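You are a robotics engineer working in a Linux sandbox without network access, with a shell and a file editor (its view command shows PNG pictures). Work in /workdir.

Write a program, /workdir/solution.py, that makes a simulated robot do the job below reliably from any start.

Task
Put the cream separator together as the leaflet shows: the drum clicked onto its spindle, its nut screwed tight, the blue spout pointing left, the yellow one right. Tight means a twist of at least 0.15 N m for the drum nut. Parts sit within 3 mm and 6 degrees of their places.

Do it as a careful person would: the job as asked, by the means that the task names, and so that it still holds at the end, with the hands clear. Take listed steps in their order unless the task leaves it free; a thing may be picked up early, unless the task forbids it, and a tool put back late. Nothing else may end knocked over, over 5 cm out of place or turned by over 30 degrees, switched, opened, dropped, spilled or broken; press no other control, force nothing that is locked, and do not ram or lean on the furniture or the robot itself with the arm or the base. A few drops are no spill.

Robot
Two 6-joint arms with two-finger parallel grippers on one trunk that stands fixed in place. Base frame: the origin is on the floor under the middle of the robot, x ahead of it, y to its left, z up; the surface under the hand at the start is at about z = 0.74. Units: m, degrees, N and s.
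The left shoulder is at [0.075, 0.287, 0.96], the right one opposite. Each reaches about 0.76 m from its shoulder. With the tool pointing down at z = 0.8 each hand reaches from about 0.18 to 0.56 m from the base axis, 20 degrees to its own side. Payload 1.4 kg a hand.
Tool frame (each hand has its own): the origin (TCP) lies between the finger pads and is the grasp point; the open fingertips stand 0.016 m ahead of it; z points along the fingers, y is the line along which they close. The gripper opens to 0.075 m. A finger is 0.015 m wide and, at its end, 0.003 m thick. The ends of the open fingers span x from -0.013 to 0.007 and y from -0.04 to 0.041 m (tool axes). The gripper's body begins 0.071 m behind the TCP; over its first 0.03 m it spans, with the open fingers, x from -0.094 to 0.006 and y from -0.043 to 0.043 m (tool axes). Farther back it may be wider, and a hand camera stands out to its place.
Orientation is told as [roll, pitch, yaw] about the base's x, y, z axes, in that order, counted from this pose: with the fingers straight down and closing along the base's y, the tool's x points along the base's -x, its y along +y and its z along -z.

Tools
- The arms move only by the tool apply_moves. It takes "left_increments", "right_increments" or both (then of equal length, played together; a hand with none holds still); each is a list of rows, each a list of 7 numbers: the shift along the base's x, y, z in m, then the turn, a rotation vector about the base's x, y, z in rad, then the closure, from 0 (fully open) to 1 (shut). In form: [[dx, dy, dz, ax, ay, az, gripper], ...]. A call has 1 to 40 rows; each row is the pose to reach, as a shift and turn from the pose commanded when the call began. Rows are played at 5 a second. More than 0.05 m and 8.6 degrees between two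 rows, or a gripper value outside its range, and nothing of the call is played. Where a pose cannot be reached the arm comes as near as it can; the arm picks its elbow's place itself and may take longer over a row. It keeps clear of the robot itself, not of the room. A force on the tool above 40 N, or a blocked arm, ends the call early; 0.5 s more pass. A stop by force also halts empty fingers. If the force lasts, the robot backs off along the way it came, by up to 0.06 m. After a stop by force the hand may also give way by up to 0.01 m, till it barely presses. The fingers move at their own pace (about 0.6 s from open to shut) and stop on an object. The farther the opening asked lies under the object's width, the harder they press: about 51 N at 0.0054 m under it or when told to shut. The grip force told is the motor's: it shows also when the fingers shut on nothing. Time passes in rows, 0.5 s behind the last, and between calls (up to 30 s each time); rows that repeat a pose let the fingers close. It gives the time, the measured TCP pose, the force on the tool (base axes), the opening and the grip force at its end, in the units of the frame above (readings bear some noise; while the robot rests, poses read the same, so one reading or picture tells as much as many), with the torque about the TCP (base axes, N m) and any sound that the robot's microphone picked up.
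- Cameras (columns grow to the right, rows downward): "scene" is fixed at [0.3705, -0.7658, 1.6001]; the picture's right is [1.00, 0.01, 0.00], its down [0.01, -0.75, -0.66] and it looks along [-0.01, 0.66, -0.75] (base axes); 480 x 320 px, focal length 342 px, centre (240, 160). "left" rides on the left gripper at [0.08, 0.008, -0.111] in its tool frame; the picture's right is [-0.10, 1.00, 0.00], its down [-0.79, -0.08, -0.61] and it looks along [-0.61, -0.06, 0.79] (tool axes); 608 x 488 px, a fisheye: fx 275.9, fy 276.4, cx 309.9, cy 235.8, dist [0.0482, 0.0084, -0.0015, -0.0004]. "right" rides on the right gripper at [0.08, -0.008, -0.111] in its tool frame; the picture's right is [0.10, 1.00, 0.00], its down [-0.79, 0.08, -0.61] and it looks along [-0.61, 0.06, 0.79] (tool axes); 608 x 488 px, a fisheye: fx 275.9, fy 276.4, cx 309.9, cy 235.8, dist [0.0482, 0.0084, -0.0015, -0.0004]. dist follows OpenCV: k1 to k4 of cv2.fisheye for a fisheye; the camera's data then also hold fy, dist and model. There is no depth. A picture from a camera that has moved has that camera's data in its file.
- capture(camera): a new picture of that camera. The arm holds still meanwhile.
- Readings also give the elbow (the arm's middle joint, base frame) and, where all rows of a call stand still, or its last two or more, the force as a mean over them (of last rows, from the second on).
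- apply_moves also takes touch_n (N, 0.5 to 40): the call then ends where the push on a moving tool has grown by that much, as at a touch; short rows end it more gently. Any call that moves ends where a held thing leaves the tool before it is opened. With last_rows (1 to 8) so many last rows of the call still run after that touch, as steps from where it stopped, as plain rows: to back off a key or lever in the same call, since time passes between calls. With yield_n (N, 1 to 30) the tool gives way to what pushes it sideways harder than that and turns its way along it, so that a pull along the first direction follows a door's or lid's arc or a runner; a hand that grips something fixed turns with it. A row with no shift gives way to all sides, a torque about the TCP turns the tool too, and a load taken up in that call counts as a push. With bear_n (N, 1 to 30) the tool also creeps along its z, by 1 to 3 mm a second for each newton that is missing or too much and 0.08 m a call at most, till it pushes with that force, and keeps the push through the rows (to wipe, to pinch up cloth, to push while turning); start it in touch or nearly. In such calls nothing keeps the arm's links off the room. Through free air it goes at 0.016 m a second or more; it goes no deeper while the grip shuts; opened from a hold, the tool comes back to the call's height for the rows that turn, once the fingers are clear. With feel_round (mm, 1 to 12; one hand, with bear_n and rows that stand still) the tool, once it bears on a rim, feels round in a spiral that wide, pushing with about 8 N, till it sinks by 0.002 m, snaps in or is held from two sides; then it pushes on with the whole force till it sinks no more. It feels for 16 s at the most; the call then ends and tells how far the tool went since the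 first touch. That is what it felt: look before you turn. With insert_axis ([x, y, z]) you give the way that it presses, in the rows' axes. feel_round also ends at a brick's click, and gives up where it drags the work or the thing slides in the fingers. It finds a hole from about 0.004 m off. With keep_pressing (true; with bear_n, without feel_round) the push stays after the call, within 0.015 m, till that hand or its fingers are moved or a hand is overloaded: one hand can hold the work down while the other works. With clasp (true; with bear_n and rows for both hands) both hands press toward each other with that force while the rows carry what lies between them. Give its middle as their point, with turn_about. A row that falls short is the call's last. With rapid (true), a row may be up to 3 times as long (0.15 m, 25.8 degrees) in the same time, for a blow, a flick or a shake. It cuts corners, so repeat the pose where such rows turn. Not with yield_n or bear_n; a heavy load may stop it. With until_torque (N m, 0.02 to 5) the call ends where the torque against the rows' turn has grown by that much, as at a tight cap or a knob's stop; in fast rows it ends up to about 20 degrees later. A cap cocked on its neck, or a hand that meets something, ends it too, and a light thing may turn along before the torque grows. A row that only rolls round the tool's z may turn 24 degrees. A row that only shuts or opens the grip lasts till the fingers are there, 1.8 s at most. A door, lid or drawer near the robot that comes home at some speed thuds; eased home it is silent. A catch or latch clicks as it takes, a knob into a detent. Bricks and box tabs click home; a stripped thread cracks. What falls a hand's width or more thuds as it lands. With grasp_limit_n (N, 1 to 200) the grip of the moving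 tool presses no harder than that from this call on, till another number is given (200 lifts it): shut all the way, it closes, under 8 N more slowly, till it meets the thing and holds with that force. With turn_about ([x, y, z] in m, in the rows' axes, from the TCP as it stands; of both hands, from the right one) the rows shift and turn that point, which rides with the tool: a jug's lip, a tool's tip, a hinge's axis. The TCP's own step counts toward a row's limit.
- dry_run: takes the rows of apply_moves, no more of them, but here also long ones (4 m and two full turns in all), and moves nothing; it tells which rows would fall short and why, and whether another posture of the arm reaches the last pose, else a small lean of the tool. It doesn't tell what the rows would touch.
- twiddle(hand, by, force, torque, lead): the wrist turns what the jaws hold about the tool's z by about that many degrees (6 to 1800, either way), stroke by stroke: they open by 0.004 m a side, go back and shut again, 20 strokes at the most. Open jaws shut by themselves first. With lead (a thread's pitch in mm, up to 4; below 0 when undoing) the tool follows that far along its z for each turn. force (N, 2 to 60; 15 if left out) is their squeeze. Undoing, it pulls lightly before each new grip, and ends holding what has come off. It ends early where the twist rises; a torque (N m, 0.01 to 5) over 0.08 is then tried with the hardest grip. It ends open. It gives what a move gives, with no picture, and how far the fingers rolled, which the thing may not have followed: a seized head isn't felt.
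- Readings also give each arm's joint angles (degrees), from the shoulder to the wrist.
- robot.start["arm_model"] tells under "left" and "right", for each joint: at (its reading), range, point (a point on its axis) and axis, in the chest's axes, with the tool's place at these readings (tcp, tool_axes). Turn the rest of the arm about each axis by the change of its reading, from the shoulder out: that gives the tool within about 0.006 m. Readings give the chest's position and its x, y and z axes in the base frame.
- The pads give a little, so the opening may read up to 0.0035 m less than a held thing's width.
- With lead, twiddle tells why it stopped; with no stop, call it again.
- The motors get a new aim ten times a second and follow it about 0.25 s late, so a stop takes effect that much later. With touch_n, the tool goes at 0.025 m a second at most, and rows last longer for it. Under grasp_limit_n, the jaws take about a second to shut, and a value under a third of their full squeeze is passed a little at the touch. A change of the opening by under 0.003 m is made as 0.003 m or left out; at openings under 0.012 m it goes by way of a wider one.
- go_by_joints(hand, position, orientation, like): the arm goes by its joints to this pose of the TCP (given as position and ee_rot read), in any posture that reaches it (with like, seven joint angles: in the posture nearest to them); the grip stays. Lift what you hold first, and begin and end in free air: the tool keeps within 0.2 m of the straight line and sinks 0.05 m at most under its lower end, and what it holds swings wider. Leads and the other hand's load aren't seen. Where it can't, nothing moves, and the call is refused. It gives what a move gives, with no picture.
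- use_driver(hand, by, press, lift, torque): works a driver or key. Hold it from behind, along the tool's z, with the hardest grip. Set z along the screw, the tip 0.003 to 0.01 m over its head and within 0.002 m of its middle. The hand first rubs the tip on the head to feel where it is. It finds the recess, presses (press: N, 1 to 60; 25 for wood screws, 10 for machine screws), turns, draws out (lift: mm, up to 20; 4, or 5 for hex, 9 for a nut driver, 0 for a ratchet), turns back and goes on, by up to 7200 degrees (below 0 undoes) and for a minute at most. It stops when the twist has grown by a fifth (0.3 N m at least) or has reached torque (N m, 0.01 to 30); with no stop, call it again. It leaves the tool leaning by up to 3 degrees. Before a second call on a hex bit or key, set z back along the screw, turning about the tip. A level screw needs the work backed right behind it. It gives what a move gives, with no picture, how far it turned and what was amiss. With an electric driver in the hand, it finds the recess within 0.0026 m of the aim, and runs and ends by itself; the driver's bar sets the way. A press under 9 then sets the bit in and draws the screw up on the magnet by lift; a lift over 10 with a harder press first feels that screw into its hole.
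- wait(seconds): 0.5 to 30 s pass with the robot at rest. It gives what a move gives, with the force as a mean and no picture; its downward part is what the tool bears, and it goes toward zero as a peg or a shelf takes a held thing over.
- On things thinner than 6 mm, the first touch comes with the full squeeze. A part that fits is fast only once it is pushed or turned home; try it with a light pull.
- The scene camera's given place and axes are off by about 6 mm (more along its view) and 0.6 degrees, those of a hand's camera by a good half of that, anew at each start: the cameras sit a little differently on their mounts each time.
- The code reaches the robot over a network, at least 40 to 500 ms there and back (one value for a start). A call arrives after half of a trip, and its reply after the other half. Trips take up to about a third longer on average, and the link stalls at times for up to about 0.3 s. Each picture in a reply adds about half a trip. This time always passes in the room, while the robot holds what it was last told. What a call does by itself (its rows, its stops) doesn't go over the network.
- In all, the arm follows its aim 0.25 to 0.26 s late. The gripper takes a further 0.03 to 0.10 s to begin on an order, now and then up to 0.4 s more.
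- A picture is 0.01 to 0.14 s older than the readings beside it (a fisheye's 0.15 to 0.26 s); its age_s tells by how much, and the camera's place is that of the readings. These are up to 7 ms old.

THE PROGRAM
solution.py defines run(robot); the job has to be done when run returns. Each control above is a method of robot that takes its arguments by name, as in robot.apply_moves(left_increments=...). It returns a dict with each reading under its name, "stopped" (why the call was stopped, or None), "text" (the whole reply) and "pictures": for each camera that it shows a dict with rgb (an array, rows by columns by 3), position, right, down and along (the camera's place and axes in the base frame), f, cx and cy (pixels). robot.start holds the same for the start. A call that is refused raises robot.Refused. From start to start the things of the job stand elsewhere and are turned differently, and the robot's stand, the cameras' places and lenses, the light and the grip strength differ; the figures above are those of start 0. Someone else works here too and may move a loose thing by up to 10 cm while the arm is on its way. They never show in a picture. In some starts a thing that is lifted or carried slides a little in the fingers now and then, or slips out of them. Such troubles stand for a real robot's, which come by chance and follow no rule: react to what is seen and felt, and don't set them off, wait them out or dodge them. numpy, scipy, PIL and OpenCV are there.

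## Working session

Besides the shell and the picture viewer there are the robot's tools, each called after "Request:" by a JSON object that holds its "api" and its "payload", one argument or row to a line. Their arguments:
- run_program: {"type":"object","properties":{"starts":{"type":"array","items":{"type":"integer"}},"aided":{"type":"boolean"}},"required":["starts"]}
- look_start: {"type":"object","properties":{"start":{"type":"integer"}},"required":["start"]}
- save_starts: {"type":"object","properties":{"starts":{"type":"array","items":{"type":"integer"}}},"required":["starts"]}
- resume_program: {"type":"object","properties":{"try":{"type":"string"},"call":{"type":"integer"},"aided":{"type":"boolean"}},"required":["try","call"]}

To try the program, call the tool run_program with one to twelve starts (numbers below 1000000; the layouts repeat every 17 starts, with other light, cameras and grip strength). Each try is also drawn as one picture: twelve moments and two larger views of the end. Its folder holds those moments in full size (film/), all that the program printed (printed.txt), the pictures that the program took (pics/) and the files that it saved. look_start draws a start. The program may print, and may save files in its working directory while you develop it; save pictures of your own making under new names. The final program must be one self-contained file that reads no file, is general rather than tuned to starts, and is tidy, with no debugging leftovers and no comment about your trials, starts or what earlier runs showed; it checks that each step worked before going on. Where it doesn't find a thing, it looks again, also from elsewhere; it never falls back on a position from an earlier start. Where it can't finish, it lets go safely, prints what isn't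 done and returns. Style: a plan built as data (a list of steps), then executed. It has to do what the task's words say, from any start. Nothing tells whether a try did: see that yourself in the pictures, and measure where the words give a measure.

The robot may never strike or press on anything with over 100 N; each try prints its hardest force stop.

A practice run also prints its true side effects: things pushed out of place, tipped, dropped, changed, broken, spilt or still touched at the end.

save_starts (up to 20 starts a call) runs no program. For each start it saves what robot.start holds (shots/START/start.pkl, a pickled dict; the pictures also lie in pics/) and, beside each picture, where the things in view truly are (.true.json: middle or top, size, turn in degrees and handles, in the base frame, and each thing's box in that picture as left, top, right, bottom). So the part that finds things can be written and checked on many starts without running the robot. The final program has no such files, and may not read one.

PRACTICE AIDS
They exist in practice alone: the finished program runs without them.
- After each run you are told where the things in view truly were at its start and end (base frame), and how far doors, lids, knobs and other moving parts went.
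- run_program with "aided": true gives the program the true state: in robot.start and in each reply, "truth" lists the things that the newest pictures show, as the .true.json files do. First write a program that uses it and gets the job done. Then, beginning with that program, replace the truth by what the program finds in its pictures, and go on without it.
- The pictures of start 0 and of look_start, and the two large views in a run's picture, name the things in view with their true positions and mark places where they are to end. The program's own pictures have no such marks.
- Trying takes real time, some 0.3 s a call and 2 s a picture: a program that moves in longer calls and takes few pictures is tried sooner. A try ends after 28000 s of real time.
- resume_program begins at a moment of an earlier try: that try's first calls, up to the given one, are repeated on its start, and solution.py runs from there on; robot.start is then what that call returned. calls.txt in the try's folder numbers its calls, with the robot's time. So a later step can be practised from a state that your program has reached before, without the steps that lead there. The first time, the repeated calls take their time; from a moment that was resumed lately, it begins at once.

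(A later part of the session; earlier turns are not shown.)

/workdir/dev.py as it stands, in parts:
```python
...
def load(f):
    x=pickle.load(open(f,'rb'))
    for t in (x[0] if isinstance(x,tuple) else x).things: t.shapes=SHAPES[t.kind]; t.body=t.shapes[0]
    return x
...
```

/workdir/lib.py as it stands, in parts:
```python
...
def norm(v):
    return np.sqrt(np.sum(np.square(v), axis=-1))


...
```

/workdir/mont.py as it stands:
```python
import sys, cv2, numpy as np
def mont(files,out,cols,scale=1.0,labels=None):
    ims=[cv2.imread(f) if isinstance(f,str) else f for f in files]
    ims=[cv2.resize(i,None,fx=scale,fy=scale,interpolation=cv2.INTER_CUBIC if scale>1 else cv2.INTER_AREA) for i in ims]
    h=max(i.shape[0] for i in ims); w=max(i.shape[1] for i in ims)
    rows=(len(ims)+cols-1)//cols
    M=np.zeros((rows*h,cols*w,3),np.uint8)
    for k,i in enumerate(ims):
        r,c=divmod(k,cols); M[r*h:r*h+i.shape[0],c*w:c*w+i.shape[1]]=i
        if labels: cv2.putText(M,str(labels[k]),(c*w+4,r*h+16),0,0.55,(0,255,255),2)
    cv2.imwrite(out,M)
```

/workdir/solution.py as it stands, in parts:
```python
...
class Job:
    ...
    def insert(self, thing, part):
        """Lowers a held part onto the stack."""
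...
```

Request:
{"api": "run_program", "payload": {
  "starts": [85,86,87,88,89,90,91,92,93,94,95,98]
}}

```text
start 85: the program ran to its end; ended at 1590 s after 653 calls; force stops 0; side effects: none; picture: runs/067_start85/film.png
truly, at the start (base frame, m): cone disc middle [0.255, -0.142, 0.771], turned -91.0 degrees; cone disc middle [0.253, -0.23, 0.771], turned -91.0 degrees; cone disc middle [0.252, -0.318, 0.771], turned -91.0 degrees; cone disc middle [0.343, -0.144, 0.771], turned -91.0 degrees; cone disc middle [0.341, -0.232, 0.771], turned -91.0 degrees; cone disc middle [0.34, -0.32, 0.771], turned -91.0 degrees; top disc middle [0.431, -0.145, 0.777], turned -91.0 degrees; drum hood middle [0.281, 0.127, 0.769], turned 82.0 degrees; skim spout middle [0.282, 0.287, 0.765], turned 91.0 degrees; cream spout middle [0.423, 0.311, 0.765], turned 93.0 degrees; float chamber middle [0.503, 0.524, 0.758], turned 24.0 degrees; milk float middle [0.524, 0.069, 0.748], turned -125.0 degrees; milk tank middle [0.603, 0.228, 0.79], turned -100.0 degrees; tank stopper middle [0.428, -0.321, 0.813], turned -91.0 degrees; drum bottom middle [0.3, -0.002, 0.762], turned -9.0 degrees; drum nut middle [0.512, -0.134, 0.746], turned -156.0 degrees
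truly, at the end (base frame, m): skim spout middle [0.405, 0.119, 0.852], turned 89.0 degrees; cream spout middle [0.404, 0.041, 0.896], turned -91.0 degrees; float chamber middle [0.405, 0.08, 0.933], turned -27.0 degrees; milk tank middle [0.405, 0.08, 0.995], turned -123.0 degrees; tank stopper middle [0.405, 0.08, 1.015], turned -60.0 degrees; drying board middle [0.341, -0.232, 0.762], turned -91.0 degrees
drum hood: the hand does not get down to the drum hood
The separator is assembled.

start 86: the program ran to its end; ended at 1400 s after 647 calls; force stops 0; side effects: none; picture: runs/067_start86/film.png
truly, at the start (base frame, m): cone disc middle [0.374, -0.136, 0.771], turned -92.0 degrees; cone disc middle [0.371, -0.224, 0.771], turned -92.0 degrees; cone disc middle [0.368, -0.312, 0.771], turned -92.0 degrees; cone disc middle [0.462, -0.139, 0.771], turned -92.0 degrees; cone disc middle [0.459, -0.227, 0.771], turned -92.0 degrees; cone disc middle [0.456, -0.315, 0.771], turned -92.0 degrees; top disc middle [0.55, -0.142, 0.777], turned -92.0 degrees; drum hood middle [0.33, 0.14, 0.769], turned -90.0 degrees; skim spout middle [0.335, 0.297, 0.765], turned 90.0 degrees; cream spout middle [0.48, 0.289, 0.765], turned 90.0 degrees; float chamber middle [0.481, 0.476, 0.758], turned -89.0 degrees; milk float middle [0.347, 0.063, 0.748], turned 90.0 degrees; milk tank middle [0.668, 0.198, 0.79], turned -32.0 degrees; tank stopper middle [0.544, -0.318, 0.813], turned -92.0 degrees; drum bottom middle [0.331, -0.028, 0.784], turned -92.0 degrees; drum nut middle [0.575, 0.003, 0.746], turned -129.0 degrees
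truly, at the end (base frame, m): skim spout middle [0.455, 0.12, 0.852], turned 90.0 degrees; cream spout middle [0.455, 0.042, 0.896], turned -90.0 degrees; float chamber middle [0.454, 0.08, 0.933], turned -138.0 degrees; milk tank middle [0.454, 0.079, 0.995], turned -80.0 degrees; tank stopper middle [0.454, 0.079, 1.015], turned -51.0 degrees
The separator is assembled.

start 87: the program ran to its end; ended at 1447 s after 600 calls; force stops 0; side effects: none; picture: runs/067_start87/film.png
truly, at the start (base frame, m): cone disc middle [0.23, -0.248, 0.771], turned -78.0 degrees; cone disc middle [0.249, -0.334, 0.771], turned -78.0 degrees; cone disc middle [0.268, -0.42, 0.771], turned -78.0 degrees; cone disc middle [0.316, -0.229, 0.771], turned -78.0 degrees; cone disc middle [0.335, -0.315, 0.771], turned -78.0 degrees; cone disc middle [0.354, -0.401, 0.771], turned -78.0 degrees; top disc middle [0.402, -0.21, 0.777], turned -78.0 degrees; drum hood middle [0.455, -0.019, 0.769], turned -156.0 degrees; skim spout middle [0.234, 0.207, 0.765], turned 89.0 degrees; cream spout middle [0.397, 0.27, 0.765], turned 92.0 degrees; float chamber middle [0.41, 0.458, 0.758], turned 168.0 degrees; milk float middle [0.191, -0.004, 0.748], turned -85.0 degrees; milk tank middle [0.625, 0.27, 0.79], turned 131.0 degrees; tank stopper middle [0.44, -0.382, 0.813], turned -78.0 degrees; drum bottom middle [0.215, -0.091, 0.784], turned -90.0 degrees; drum nut middle [0.488, -0.128, 0.746], turned -175.0 degrees
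truly, at the end (base frame, m): skim spout middle [0.355, 0.068, 0.852], turned 90.0 degrees; cream spout middle [0.355, -0.009, 0.896], turned -90.0 degrees; float chamber middle [0.355, 0.03, 0.933], turned 97.0 degrees; milk tank middle [0.356, 0.031, 0.995], turned 61.0 degrees; tank stopper middle [0.357, 0.032, 1.015], turned -17.0 degrees; drying board middle [0.335, -0.315, 0.762], turned -78.0 degrees
milk float: the milk float is not where it was
The separator is assembled.

start 88: the program ran to its end; ended at 1480 s after 640 calls; force stops 0; side effects: none; picture: runs/067_start88/film.png
truly, at the start (base frame, m): cone disc middle [0.287, -0.182, 0.771], turned -90.0 degrees; cone disc middle [0.287, -0.27, 0.771], turned -90.0 degrees; cone disc middle [0.287, -0.358, 0.771], turned -90.0 degrees; cone disc middle [0.375, -0.182, 0.771], turned -90.0 degrees; cone disc middle [0.375, -0.27, 0.771], turned -90.0 degrees; cone disc middle [0.375, -0.358, 0.771], turned -90.0 degrees; top disc middle [0.463, -0.182, 0.777], turned -90.0 degrees; drum hood middle [0.626, 0.1, 0.769], turned 57.0 degrees; skim spout middle [0.269, 0.261, 0.765], turned 85.0 degrees; cream spout middle [0.455, 0.169, 0.765], turned -83.0 degrees; float chamber middle [0.321, 0.521, 0.758], turned -83.0 degrees; milk float middle [0.272, 0.07, 0.748], turned -168.0 degrees; milk tank middle [0.586, 0.412, 0.79], turned 75.0 degrees; tank stopper middle [0.463, -0.358, 0.813], turned -90.0 degrees; drum bottom middle [0.467, -0.1, 0.762], turned -57.0 degrees; drum nut middle [0.551, -0.268, 0.746], turned -148.0 degrees
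truly, at the end (base frame, m): skim spout middle [0.405, 0.069, 0.852], turned 90.0 degrees; cream spout middle [0.407, -0.009, 0.896], turned -89.0 degrees; float chamber middle [0.405, 0.031, 0.933], turned -163.0 degrees; milk tank middle [0.405, 0.031, 0.995], turned 26.0 degrees; tank stopper middle [0.405, 0.031, 1.015], turned -39.0 degrees; drying board middle [0.375, -0.27, 0.762], turned -90.0 degrees
The separator is assembled.

start 89: the program ran to its end; ended at 1411 s after 655 calls; force stops 0; side effects: none; picture: runs/067_start89/film.png
truly, at the start (base frame, m): cone disc middle [0.28, -0.207, 0.771], turned -87.0 degrees; cone disc middle [0.284, -0.295, 0.771], turned -87.0 degrees; cone disc middle [0.288, -0.383, 0.771], turned -87.0 degrees; cone disc middle [0.368, -0.203, 0.771], turned -87.0 degrees; cone disc middle [0.372, -0.291, 0.771], turned -87.0 degrees; cone disc middle [0.376, -0.379, 0.771], turned -87.0 degrees; top disc middle [0.456, -0.199, 0.777], turned -87.0 degrees; drum hood middle [0.307, 0.133, 0.769], turned -143.0 degrees; skim spout middle [0.277, 0.325, 0.765], turned 88.0 degrees; cream spout middle [0.451, 0.234, 0.765], turned -100.0 degrees; float chamber middle [0.439, 0.422, 0.758], turned 80.0 degrees; milk float middle [0.515, 0.061, 0.748], turned 149.0 degrees; milk tank middle [0.68, 0.254, 0.79], turned 67.0 degrees; tank stopper middle [0.464, -0.375, 0.813], turned -87.0 degrees; drum bottom middle [0.291, 0.038, 0.762], turned 91.0 degrees; drum nut middle [0.448, -0.092, 0.746], turned -177.0 degrees
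truly, at the end (base frame, m): skim spout middle [0.404, 0.069, 0.852], turned 90.0 degrees; cream spout middle [0.406, -0.009, 0.896], turned -90.0 degrees; float chamber middle [0.405, 0.03, 0.933], turned 26.0 degrees; milk tank middle [0.405, 0.031, 0.995], turned 45.0 degrees; tank stopper middle [0.406, 0.031, 1.015], turned -36.0 degrees; drying board middle [0.372, -0.291, 0.762], turned -87.0 degrees
drum bottom: the hand does not get down to the drum bottom
The separator is assembled.

start 90: the program ran to its end; ended at 1413 s after 581 calls; force stops 0; side effects: none; picture: runs/067_start90/film.png
truly, at the start (base frame, m): cone disc middle [0.298, -0.256, 0.771], turned -93.0 degrees; cone disc middle [0.293, -0.343, 0.771], turned -93.0 degrees; cone disc middle [0.289, -0.431, 0.771], turned -93.0 degrees; cone disc middle [0.386, -0.26, 0.771], turned -93.0 degrees; cone disc middle [0.381, -0.348, 0.771], turned -93.0 degrees; cone disc middle [0.377, -0.436, 0.771], turned -93.0 degrees; top disc middle [0.473, -0.264, 0.777], turned -93.0 degrees; drum hood middle [0.492, -0.129, 0.769], turned -165.0 degrees; skim spout middle [0.286, 0.24, 0.765], turned 78.0 degrees; cream spout middle [0.461, 0.233, 0.765], turned 104.0 degrees; float chamber middle [0.379, 0.463, 0.758], turned -166.0 degrees; milk float middle [0.293, -0.122, 0.748], turned -49.0 degrees; milk tank middle [0.671, 0.135, 0.79], turned 154.0 degrees; tank stopper middle [0.465, -0.44, 0.813], turned -93.0 degrees; drum bottom middle [0.319, 0.073, 0.762], turned 2.0 degrees; drum nut middle [0.403, -0.147, 0.746], turned 95.0 degrees
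truly, at the end (base frame, m): skim spout middle [0.405, 0.019, 0.852], turned 89.0 degrees; cream spout middle [0.405, -0.06, 0.896], turned -90.0 degrees; float chamber middle [0.406, -0.02, 0.933], turned 113.0 degrees; milk tank middle [0.406, -0.019, 0.995], turned 116.0 degrees; tank stopper middle [0.406, -0.018, 1.015], turned -33.0 degrees; drying board middle [0.381, -0.348, 0.762], turned -93.0 degrees
The separator is assembled.

start 91: the program ran to its end; ended at 1380 s after 643 calls; force stops 0; side effects: none; picture: runs/067_start91/film.png
truly, at the start (base frame, m): cone disc middle [0.328, -0.198, 0.771], turned -100.0 degrees; cone disc middle [0.313, -0.285, 0.771], turned -100.0 degrees; cone disc middle [0.297, -0.371, 0.771], turned -100.0 degrees; cone disc middle [0.414, -0.213, 0.771], turned -100.0 degrees; cone disc middle [0.399, -0.3, 0.771], turned -100.0 degrees; cone disc middle [0.384, -0.387, 0.771], turned -100.0 degrees; top disc middle [0.501, -0.229, 0.777], turned -100.0 degrees; drum hood middle [0.266, 0.139, 0.769], turned -64.0 degrees; skim spout middle [0.283, 0.427, 0.765], turned 80.0 degrees; cream spout middle [0.464, 0.209, 0.765], turned 105.0 degrees; float chamber middle [0.566, 0.42, 0.758], turned -70.0 degrees; milk float middle [0.304, 0.041, 0.748], turned 17.0 degrees; milk tank middle [0.662, 0.092, 0.79], turned -86.0 degrees; tank stopper middle [0.471, -0.402, 0.813], turned -100.0 degrees; drum bottom middle [0.321, -0.077, 0.784], turned -71.0 degrees; drum nut middle [0.527, 0.053, 0.746], turned -11.0 degrees
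truly, at the end (base frame, m): skim spout middle [0.405, 0.069, 0.852], turned 90.0 degrees; cream spout middle [0.406, -0.01, 0.896], turned -90.0 degrees; float chamber middle [0.405, 0.03, 0.933], turned -110.0 degrees; milk tank middle [0.404, 0.029, 0.995], turned -87.0 degrees; drying board middle [0.399, -0.3, 0.762], turned -100.0 degrees
cream spout: the hand does not get down to the cream spout
The separator is assembled.

start 92: the program ran to its end; ended at 1378 s after 624 calls; force stops 0; side effects: none; picture: runs/067_start92/film.png
truly, at the start (base frame, m): cone disc middle [0.213, -0.161, 0.771], turned -92.0 degrees; cone disc middle [0.21, -0.248, 0.771], turned -92.0 degrees; cone disc middle [0.207, -0.336, 0.771], turned -92.0 degrees; cone disc middle [0.301, -0.164, 0.771], turned -92.0 degrees; cone disc middle [0.298, -0.252, 0.771], turned -92.0 degrees; cone disc middle [0.295, -0.34, 0.771], turned -92.0 degrees; top disc middle [0.389, -0.167, 0.777], turned -92.0 degrees; drum hood middle [0.44, -0.052, 0.769], turned -151.0 degrees; skim spout middle [0.236, 0.412, 0.765], turned 93.0 degrees; cream spout middle [0.383, 0.293, 0.765], turned 100.0 degrees; float chamber middle [0.466, 0.478, 0.758], turned -86.0 degrees; milk float middle [0.231, 0.145, 0.748], turned 93.0 degrees; milk tank middle [0.604, 0.292, 0.79], turned -68.0 degrees; tank stopper middle [0.383, -0.343, 0.813], turned -92.0 degrees; drum bottom middle [0.32, -0.02, 0.762], turned -39.0 degrees; drum nut middle [0.495, -0.182, 0.746], turned -153.0 degrees
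truly, at the end (base frame, m): skim spout middle [0.356, 0.118, 0.852], turned 90.0 degrees; cream spout middle [0.355, 0.041, 0.896], turned -89.0 degrees; float chamber middle [0.354, 0.079, 0.933], turned -146.0 degrees; milk tank middle [0.353, 0.08, 0.995], turned -106.0 degrees; tank stopper middle [0.355, 0.081, 1.015], turned -52.0 degrees; drying board middle [0.298, -0.252, 0.762], turned -92.0 degrees
The separator is assembled.

start 93: the program ran to its end; ended at 1409 s after 642 calls; force stops 0; side effects: none; picture: runs/067_start93/film.png
truly, at the start (base frame, m): cone disc middle [0.397, -0.216, 0.771], turned -85.0 degrees; cone disc middle [0.405, -0.304, 0.771], turned -85.0 degrees; cone disc middle [0.414, -0.392, 0.771], turned -85.0 degrees; cone disc middle [0.485, -0.208, 0.771], turned -85.0 degrees; cone disc middle [0.493, -0.296, 0.771], turned -85.0 degrees; cone disc middle [0.501, -0.383, 0.771], turned -85.0 degrees; top disc middle [0.572, -0.2, 0.777], turned -85.0 degrees; drum hood middle [0.394, 0.039, 0.769], turned 41.0 degrees; skim spout middle [0.384, 0.247, 0.765], turned 86.0 degrees; cream spout middle [0.526, 0.143, 0.765], turned -91.0 degrees; float chamber middle [0.486, 0.47, 0.758], turned -17.0 degrees; milk float middle [0.406, -0.065, 0.748], turned 93.0 degrees; milk tank middle [0.708, 0.257, 0.79], turned -91.0 degrees; tank stopper middle [0.589, -0.375, 0.813], turned -85.0 degrees; drum bottom middle [0.649, -0.057, 0.762], turned -19.0 degrees; drum nut middle [0.676, -0.255, 0.746], turned 36.0 degrees
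truly, at the end (base frame, m): skim spout middle [0.505, 0.019, 0.852], turned 90.0 degrees; cream spout middle [0.507, -0.059, 0.896], turned -89.0 degrees; float chamber middle [0.506, -0.02, 0.933], turned -90.0 degrees; milk tank middle [0.505, -0.021, 0.995], turned -121.0 degrees; tank stopper middle [0.506, -0.02, 1.015], turned -45.0 degrees; drying board middle [0.493, -0.296, 0.762], turned -85.0 degrees
The separator is assembled.

start 94: the program ran to its end; ended at 1433 s after 639 calls; force stops 0; side effects: none; picture: runs/067_start94/film.png
truly, at the start (base frame, m): cone disc middle [0.232, -0.249, 0.771], turned -91.0 degrees; cone disc middle [0.23, -0.337, 0.771], turned -91.0 degrees; cone disc middle [0.229, -0.425, 0.771], turned -91.0 degrees; cone disc middle [0.32, -0.25, 0.771], turned -91.0 degrees; cone disc middle [0.318, -0.338, 0.771], turned -91.0 degrees; cone disc middle [0.317, -0.426, 0.771], turned -91.0 degrees; top disc middle [0.408, -0.251, 0.777], turned -91.0 degrees; drum hood middle [0.232, 0.106, 0.769], turned -84.0 degrees; skim spout middle [0.214, 0.256, 0.765], turned 87.0 degrees; cream spout middle [0.39, 0.235, 0.765], turned 74.0 degrees; float chamber middle [0.345, 0.485, 0.758], turned -22.0 degrees; milk float middle [0.218, -0.013, 0.748], turned -11.0 degrees; milk tank middle [0.6, 0.298, 0.79], turned 23.0 degrees; tank stopper middle [0.405, -0.427, 0.813], turned -91.0 degrees; drum bottom middle [0.295, -0.143, 0.762], turned -155.0 degrees; drum nut middle [0.496, -0.214, 0.746], turned 154.0 degrees
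truly, at the end (base frame, m): skim spout middle [0.355, 0.02, 0.852], turned 90.0 degrees; cream spout middle [0.356, -0.059, 0.896], turned -90.0 degrees; float chamber middle [0.356, -0.019, 0.933], turned -84.0 degrees; milk tank middle [0.356, -0.019, 0.995], turned -27.0 degrees; tank stopper middle [0.357, -0.018, 1.015], turned -31.0 degrees; drying board middle [0.318, -0.338, 0.762], turned -91.0 degrees
The separator is assembled.

start 95: the program ran to its end; ended at 1476 s after 640 calls; force stops 0; side effects: none; picture: runs/067_start95/film.png
truly, at the start (base frame, m): cone disc middle [0.197, -0.203, 0.771], turned -84.0 degrees; cone disc middle [0.206, -0.291, 0.771], turned -84.0 degrees; cone disc middle [0.215, -0.378, 0.771], turned -84.0 degrees; cone disc middle [0.285, -0.194, 0.771], turned -84.0 degrees; cone disc middle [0.293, -0.282, 0.771], turned -84.0 degrees; cone disc middle [0.302, -0.369, 0.771], turned -84.0 degrees; top disc middle [0.372, -0.185, 0.777], turned -84.0 degrees; drum hood middle [0.246, 0.12, 0.769], turned 123.0 degrees; skim spout middle [0.249, 0.314, 0.765], turned 96.0 degrees; cream spout middle [0.428, 0.271, 0.765], turned 71.0 degrees; float chamber middle [0.289, 0.505, 0.758], turned 92.0 degrees; milk float middle [0.558, 0.021, 0.748], turned 4.0 degrees; milk tank middle [0.648, 0.28, 0.79], turned 58.0 degrees; tank stopper middle [0.39, -0.36, 0.813], turned -84.0 degrees; drum bottom middle [0.241, 0.003, 0.762], turned 105.0 degrees; drum nut middle [0.544, -0.043, 0.746], turned -175.0 degrees
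truly, at the end (base frame, m): skim spout middle [0.354, 0.068, 0.852], turned 90.0 degrees; cream spout middle [0.355, -0.009, 0.896], turned -90.0 degrees; float chamber middle [0.356, 0.031, 0.933], turned 10.0 degrees; milk tank middle [0.356, 0.031, 0.995], turned 0.0 degrees; tank stopper middle [0.357, 0.032, 1.015], turned -26.0 degrees; drying board middle [0.293, -0.282, 0.762], turned -84.0 degrees
drum hood: the drum hood is not where it was
The separator is assembled.

start 98: the program ran to its end; ended at 1367 s after 614 calls; force stops 0; side effects: none; picture: runs/067_start98/film.png
truly, at the start (base frame, m): cone disc middle [0.331, -0.146, 0.771], turned -76.0 degrees; cone disc middle [0.352, -0.231, 0.771], turned -76.0 degrees; cone disc middle [0.373, -0.317, 0.771], turned -76.0 degrees; cone disc middle [0.416, -0.125, 0.771], turned -76.0 degrees; cone disc middle [0.437, -0.21, 0.771], turned -76.0 degrees; cone disc middle [0.459, -0.295, 0.771], turned -76.0 degrees; top disc middle [0.501, -0.103, 0.777], turned -76.0 degrees; drum hood middle [0.313, 0.237, 0.769], turned -139.0 degrees; skim spout middle [0.297, 0.425, 0.765], turned 73.0 degrees; cream spout middle [0.49, 0.374, 0.765], turned 96.0 degrees; float chamber middle [0.689, 0.376, 0.758], turned 30.0 degrees; milk float middle [0.276, 0.134, 0.748], turned -118.0 degrees; milk tank middle [0.687, 0.166, 0.79], turned -103.0 degrees; tank stopper middle [0.544, -0.274, 0.813], turned -76.0 degrees; drum bottom middle [0.26, 0.027, 0.784], turned -115.0 degrees; drum nut middle [0.42, 0.04, 0.751], turned -43.0 degrees
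truly, at the end (base frame, m): skim spout middle [0.404, 0.169, 0.852], turned 89.0 degrees; cream spout middle [0.405, 0.091, 0.896], turned -90.0 degrees; float chamber middle [0.405, 0.13, 0.933], turned 11.0 degrees; milk tank middle [0.405, 0.131, 0.995], turned -96.0 degrees; tank stopper middle [0.405, 0.131, 1.015], turned -26.0 degrees
milk tank: the left arm was stopped: stopped in row 9 (left hand): the held thing left the tool; the commanded pose is now the measured one
The separator is assembled.
```

```bash
cd /workdir && cmp solution.py final_067.py && echo same && cat > /tmp/m.py <<'E'
import sys,cv2,glob
sys.path.insert(0,'/workdir')
from mont import mont
fs=sorted(glob.glob('/workdir/runs/067_start91/pics/*.png'),key=lambda f:int(f.split('/')[-1].split('_')[0]))[-6:]
ims=[cv2.rotate(cv2.imread(f)[:370],cv2.ROTATE_180) for f in fs]
mont(ims,'/workdir/v/a.png',3,labels=[f.split('/')[-1] for f in fs])
E
python3 /tmp/m.py; ls runs/067_start91/pics/*.png | wc -l; cat runs/067_start91/pics/$(ls runs/067_start91/pics | grep json | tail -1) | head -c 700
```

```text
same
153
{"position": [0.4081, -0.2201, 0.9348], "right": [-0.9956, -0.0261, -0.0896], "down": [-0.0846, -0.1529, 0.9846], "along": [-0.0394, 0.9879, 0.15], "f": 275.9, "cx": 309.9, "cy": 235.8, "fy": 276.4, "dist": [0.0482, 0.0084, -0.0015, -0.0004], "model": "fisheye", "age_s": 0.216}
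```

View /workdir/v/a.png

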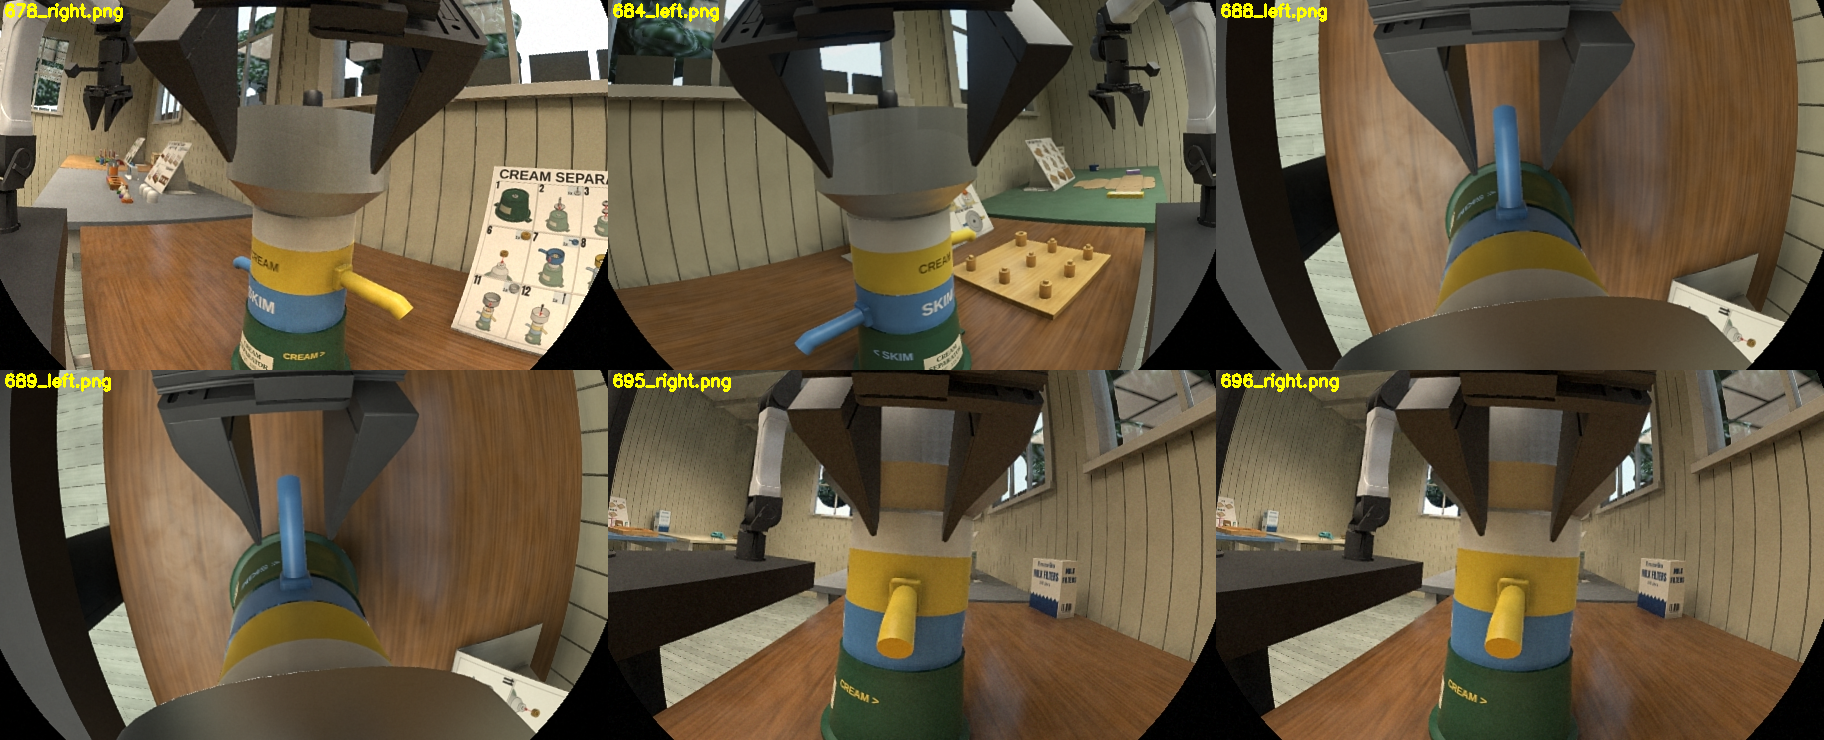

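```bash
cd /workdir && cat > /tmp/m.py <<'E'
import sys,cv2,glob,json,numpy as np
sys.path.insert(0,'/workdir')
from mont import mont
U=lambda v:v/np.linalg.norm(v)
def zoom(f,target,half,W=300):
    c=json.load(open(f[:-3]+'json')); im=cv2.imread(f); o=np.array(c['position']); R=np.array([c['right'],c['down'],c['along']]).T
    a=target-o; D=np.linalg.norm(a); a/=D; r=U(np.cross(a,[0,0,1])); d=np.cross(a,r); F=W/2/(half/D)
    u,v=np.meshgrid(np.arange(W)-W/2,np.arange(W)-W/2); p=(a+u[...,None]/F*r+v[...,None]/F*d)@R
    rr=np.hypot(p[...,0],p[...,1]); t=np.arctan2(rr,p[...,2]); k=c['dist']; td=t*(1+k[0]*t**2+k[1]*t**4+k[2]*t**6+k[3]*t**8)
    return cv2.remap(im,(p[...,0]*td/rr*c['f']+c['cx']).astype('f4'),(p[...,1]*td/rr*c['fy']+c['cy']).astype('f4'),cv2.INTER_LANCZOS4)
def pics(run): return sorted(glob.glob(f'/workdir/runs/{run}/pics/*.png'),key=lambda f:int(f.split('/')[-1].split('_')[0]))
if __name__=='__main__':
    ims=[];L=[]
    for run,b in (('067_start91',(0.405,0.03)),('067_start89',(0.405,0.03))):
        for f in pics(run)[-6:-4]:
            ims.append(zoom(f,np.array([*b,1.045]),0.12,480)); L.append(run[-2:]+' '+f.split('/')[-1])
    mont(ims,'/workdir/v/a.png',4,labels=L)
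E
python3 /tmp/m.py; cat > /tmp/m2.py <<'E'
import sys; sys.path.insert(0,'/tmp')
from m import *
base={85:(.405,.08),86:(.455,.08),87:(.355,.03),88:(.405,.03),89:(.405,.03),90:(.405,-.02),91:(.405,.03),92:(.355,.08),93:(.505,-.02),94:(.355,-.02),95:(.355,.03),98:(.405,.13)}
nuts=[];floats=[]
for s,b in base.items():
    b=np.array(b); P=pics(f'067_start{s}'); seq=[]
    for f in P:
        c=json.load(open(f[:-3]+'json')); o=np.array(c['position']); a=np.array(c['along'])
        if 'scene' in f: continue
        for name,z in (('nut',0.91),('float',0.935)):
            d=np.r_[b,z]-o
            if np.linalg.norm(d)<0.25 and U(d)@a>0.85:
                im=zoom(f,np.r_[b,z],0.06,60); h=cv2.cvtColor(im,cv2.COLOR_BGR2HSV).reshape(-1,3).astype(int)
                orange=((h[:,0]>5)&(h[:,0]<17)&(h[:,1]>130)&(h[:,2]>170)).mean()
                seq.append((f,name,orange,int(f.split('/')[-1].split('_')[0])))
    fl=[x for x in seq if x[1]=='float' and x[2]>0.07]
    floats.append(zoom(fl[-1][0],np.r_[b,0.935],0.075))
    n=[x[3] for x in seq if x[1]=='nut']; F={x[3]:x[0] for x in seq}
    calls=len(P)
    # the longest run of close looks before the spouts is the screwing; take its last picture
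    runs=np.split(np.array(n),np.flatnonzero(np.diff(n)>13)+1); r=max([r for r in runs if 250<r[-1]<520],key=len)
    nuts.append(zoom(F[r[-1]],np.r_[b,0.90],0.06))
mont(nuts+floats,'/workdir/v/b.png',6,labels=list(base)*2)
E
python3 /tmp/m2.py
```

```text
Traceback (most recent call last):
  File "/tmp/m2.py", line 17, in <module>
    floats.append(zoom(fl[-1][0],np.r_[b,0.935],0.075))
                       ~~^^^^
IndexError: list index out of range
```

View /workdir/v/a.png

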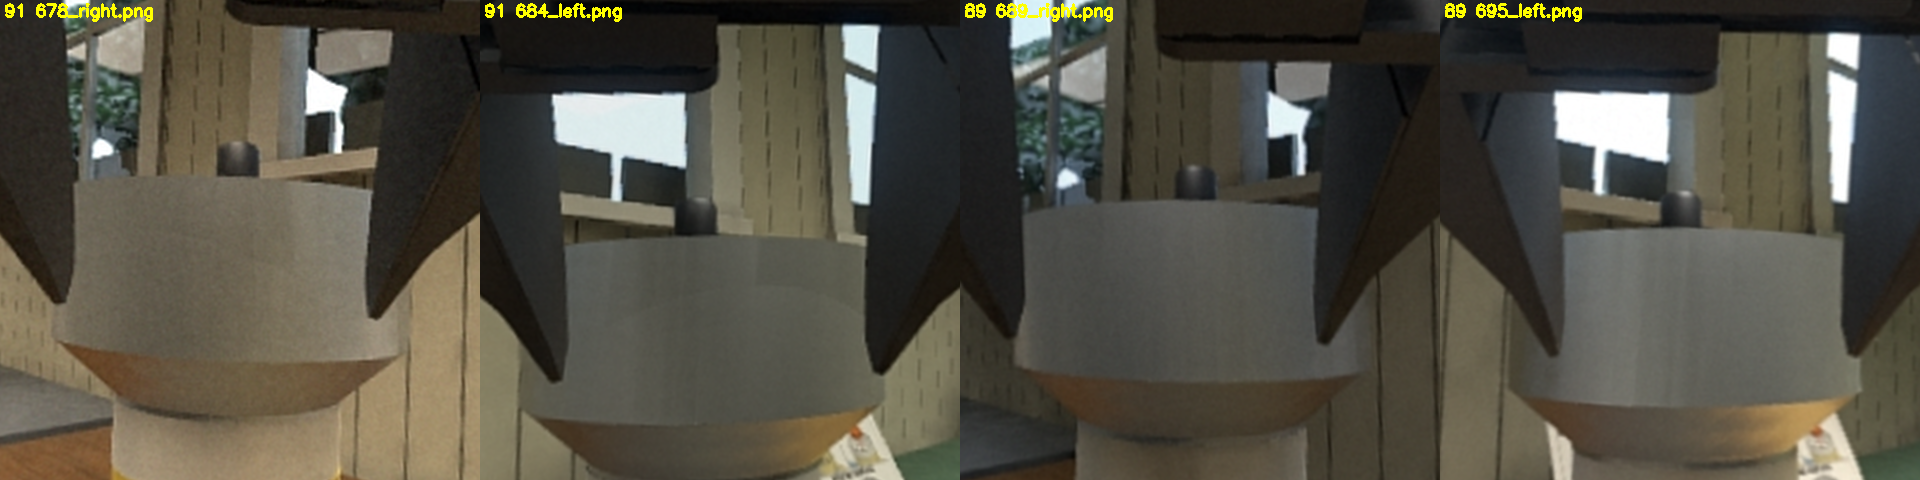

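View /workdir/v/b.png

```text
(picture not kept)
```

```bash
cd /workdir && sed -i 's/(h\[:,0\]>5)&(h\[:,0\]<17)&(h\[:,1\]>130)&(h\[:,2\]>170)/(h[:,0]>3)\&(h[:,0]<17)\&(h[:,1]>140)\&(h[:,2]>125)/; s/fl=\[x for x in seq if x\[1\]==.float. and x\[2\]>0.07\]/fl=[x for x in seq if x[1]=="float" and x[3]>480]; top=max(x[2] for x in fl); fl=[x for x in fl if x[2]>0.55*top]/' /tmp/m2.py && python3 /tmp/m2.py
```

```text
(no output)
```

View /workdir/v/b.png

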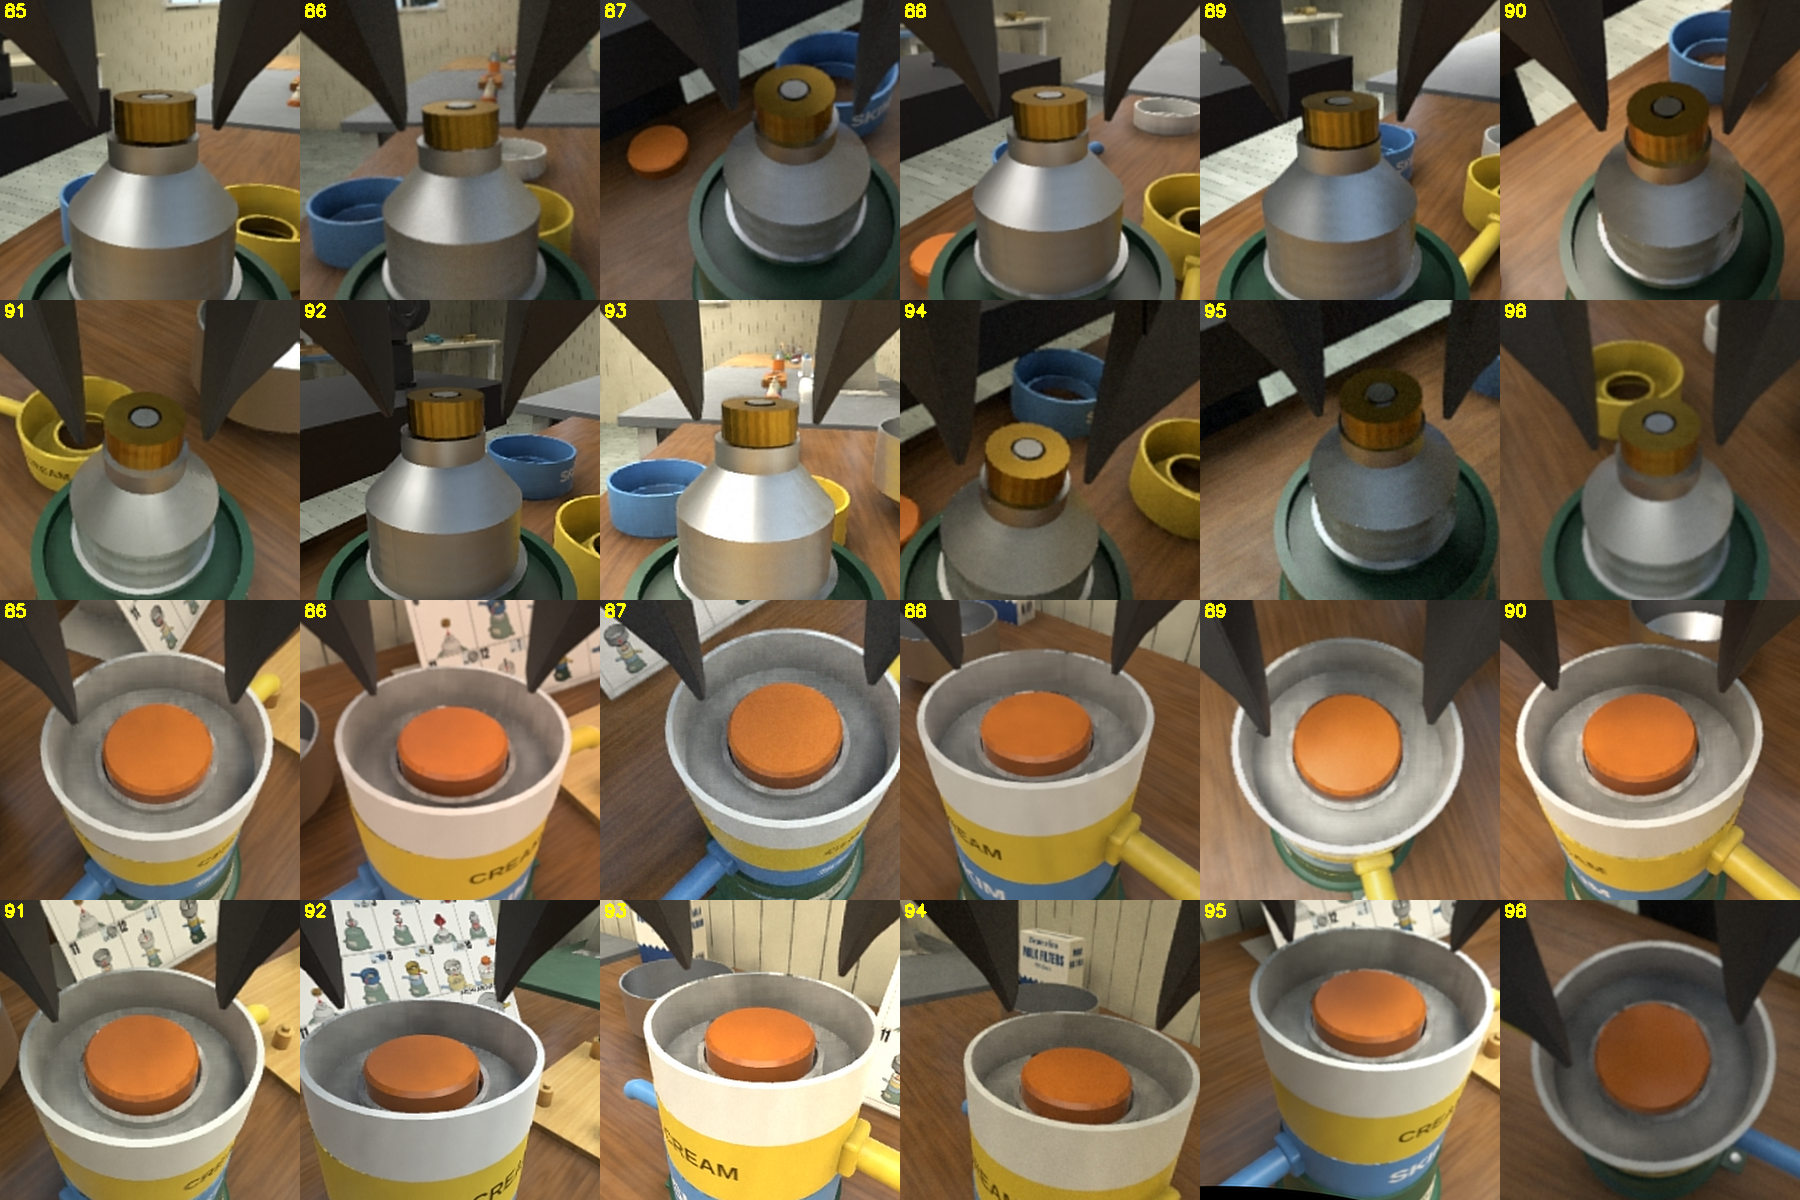

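```bash
cd /workdir && cmp solution.py runs/067_start98/solution.py && echo "same as tried"; grep -nE "open\(|pickle|truth|aided|start [0-9]|TODO|debug|dev only" solution.py; grep -nE "^(import|from) |print\(" solution.py | cut -c1-130; wc -l solution.py
```

```text
same as tried
7:from contextlib import suppress
8:from copy import deepcopy
9:from dataclasses import dataclass, replace
10:from functools import lru_cache
11:from itertools import chain, product
13:import cv2
14:import numpy as np
15:from scipy.spatial.transform import Rotation
1977:                print(f"Looking again: {trouble}")
2535:                print(f"{part.kind}: {trouble}")
2591:        print("The separator is assembled.")
2593:        print(f"Stopped: {trouble}. Not done: " + ", ".join(f"{action} the {part.kind}" for action, part in steps))
2595 solution.py
```

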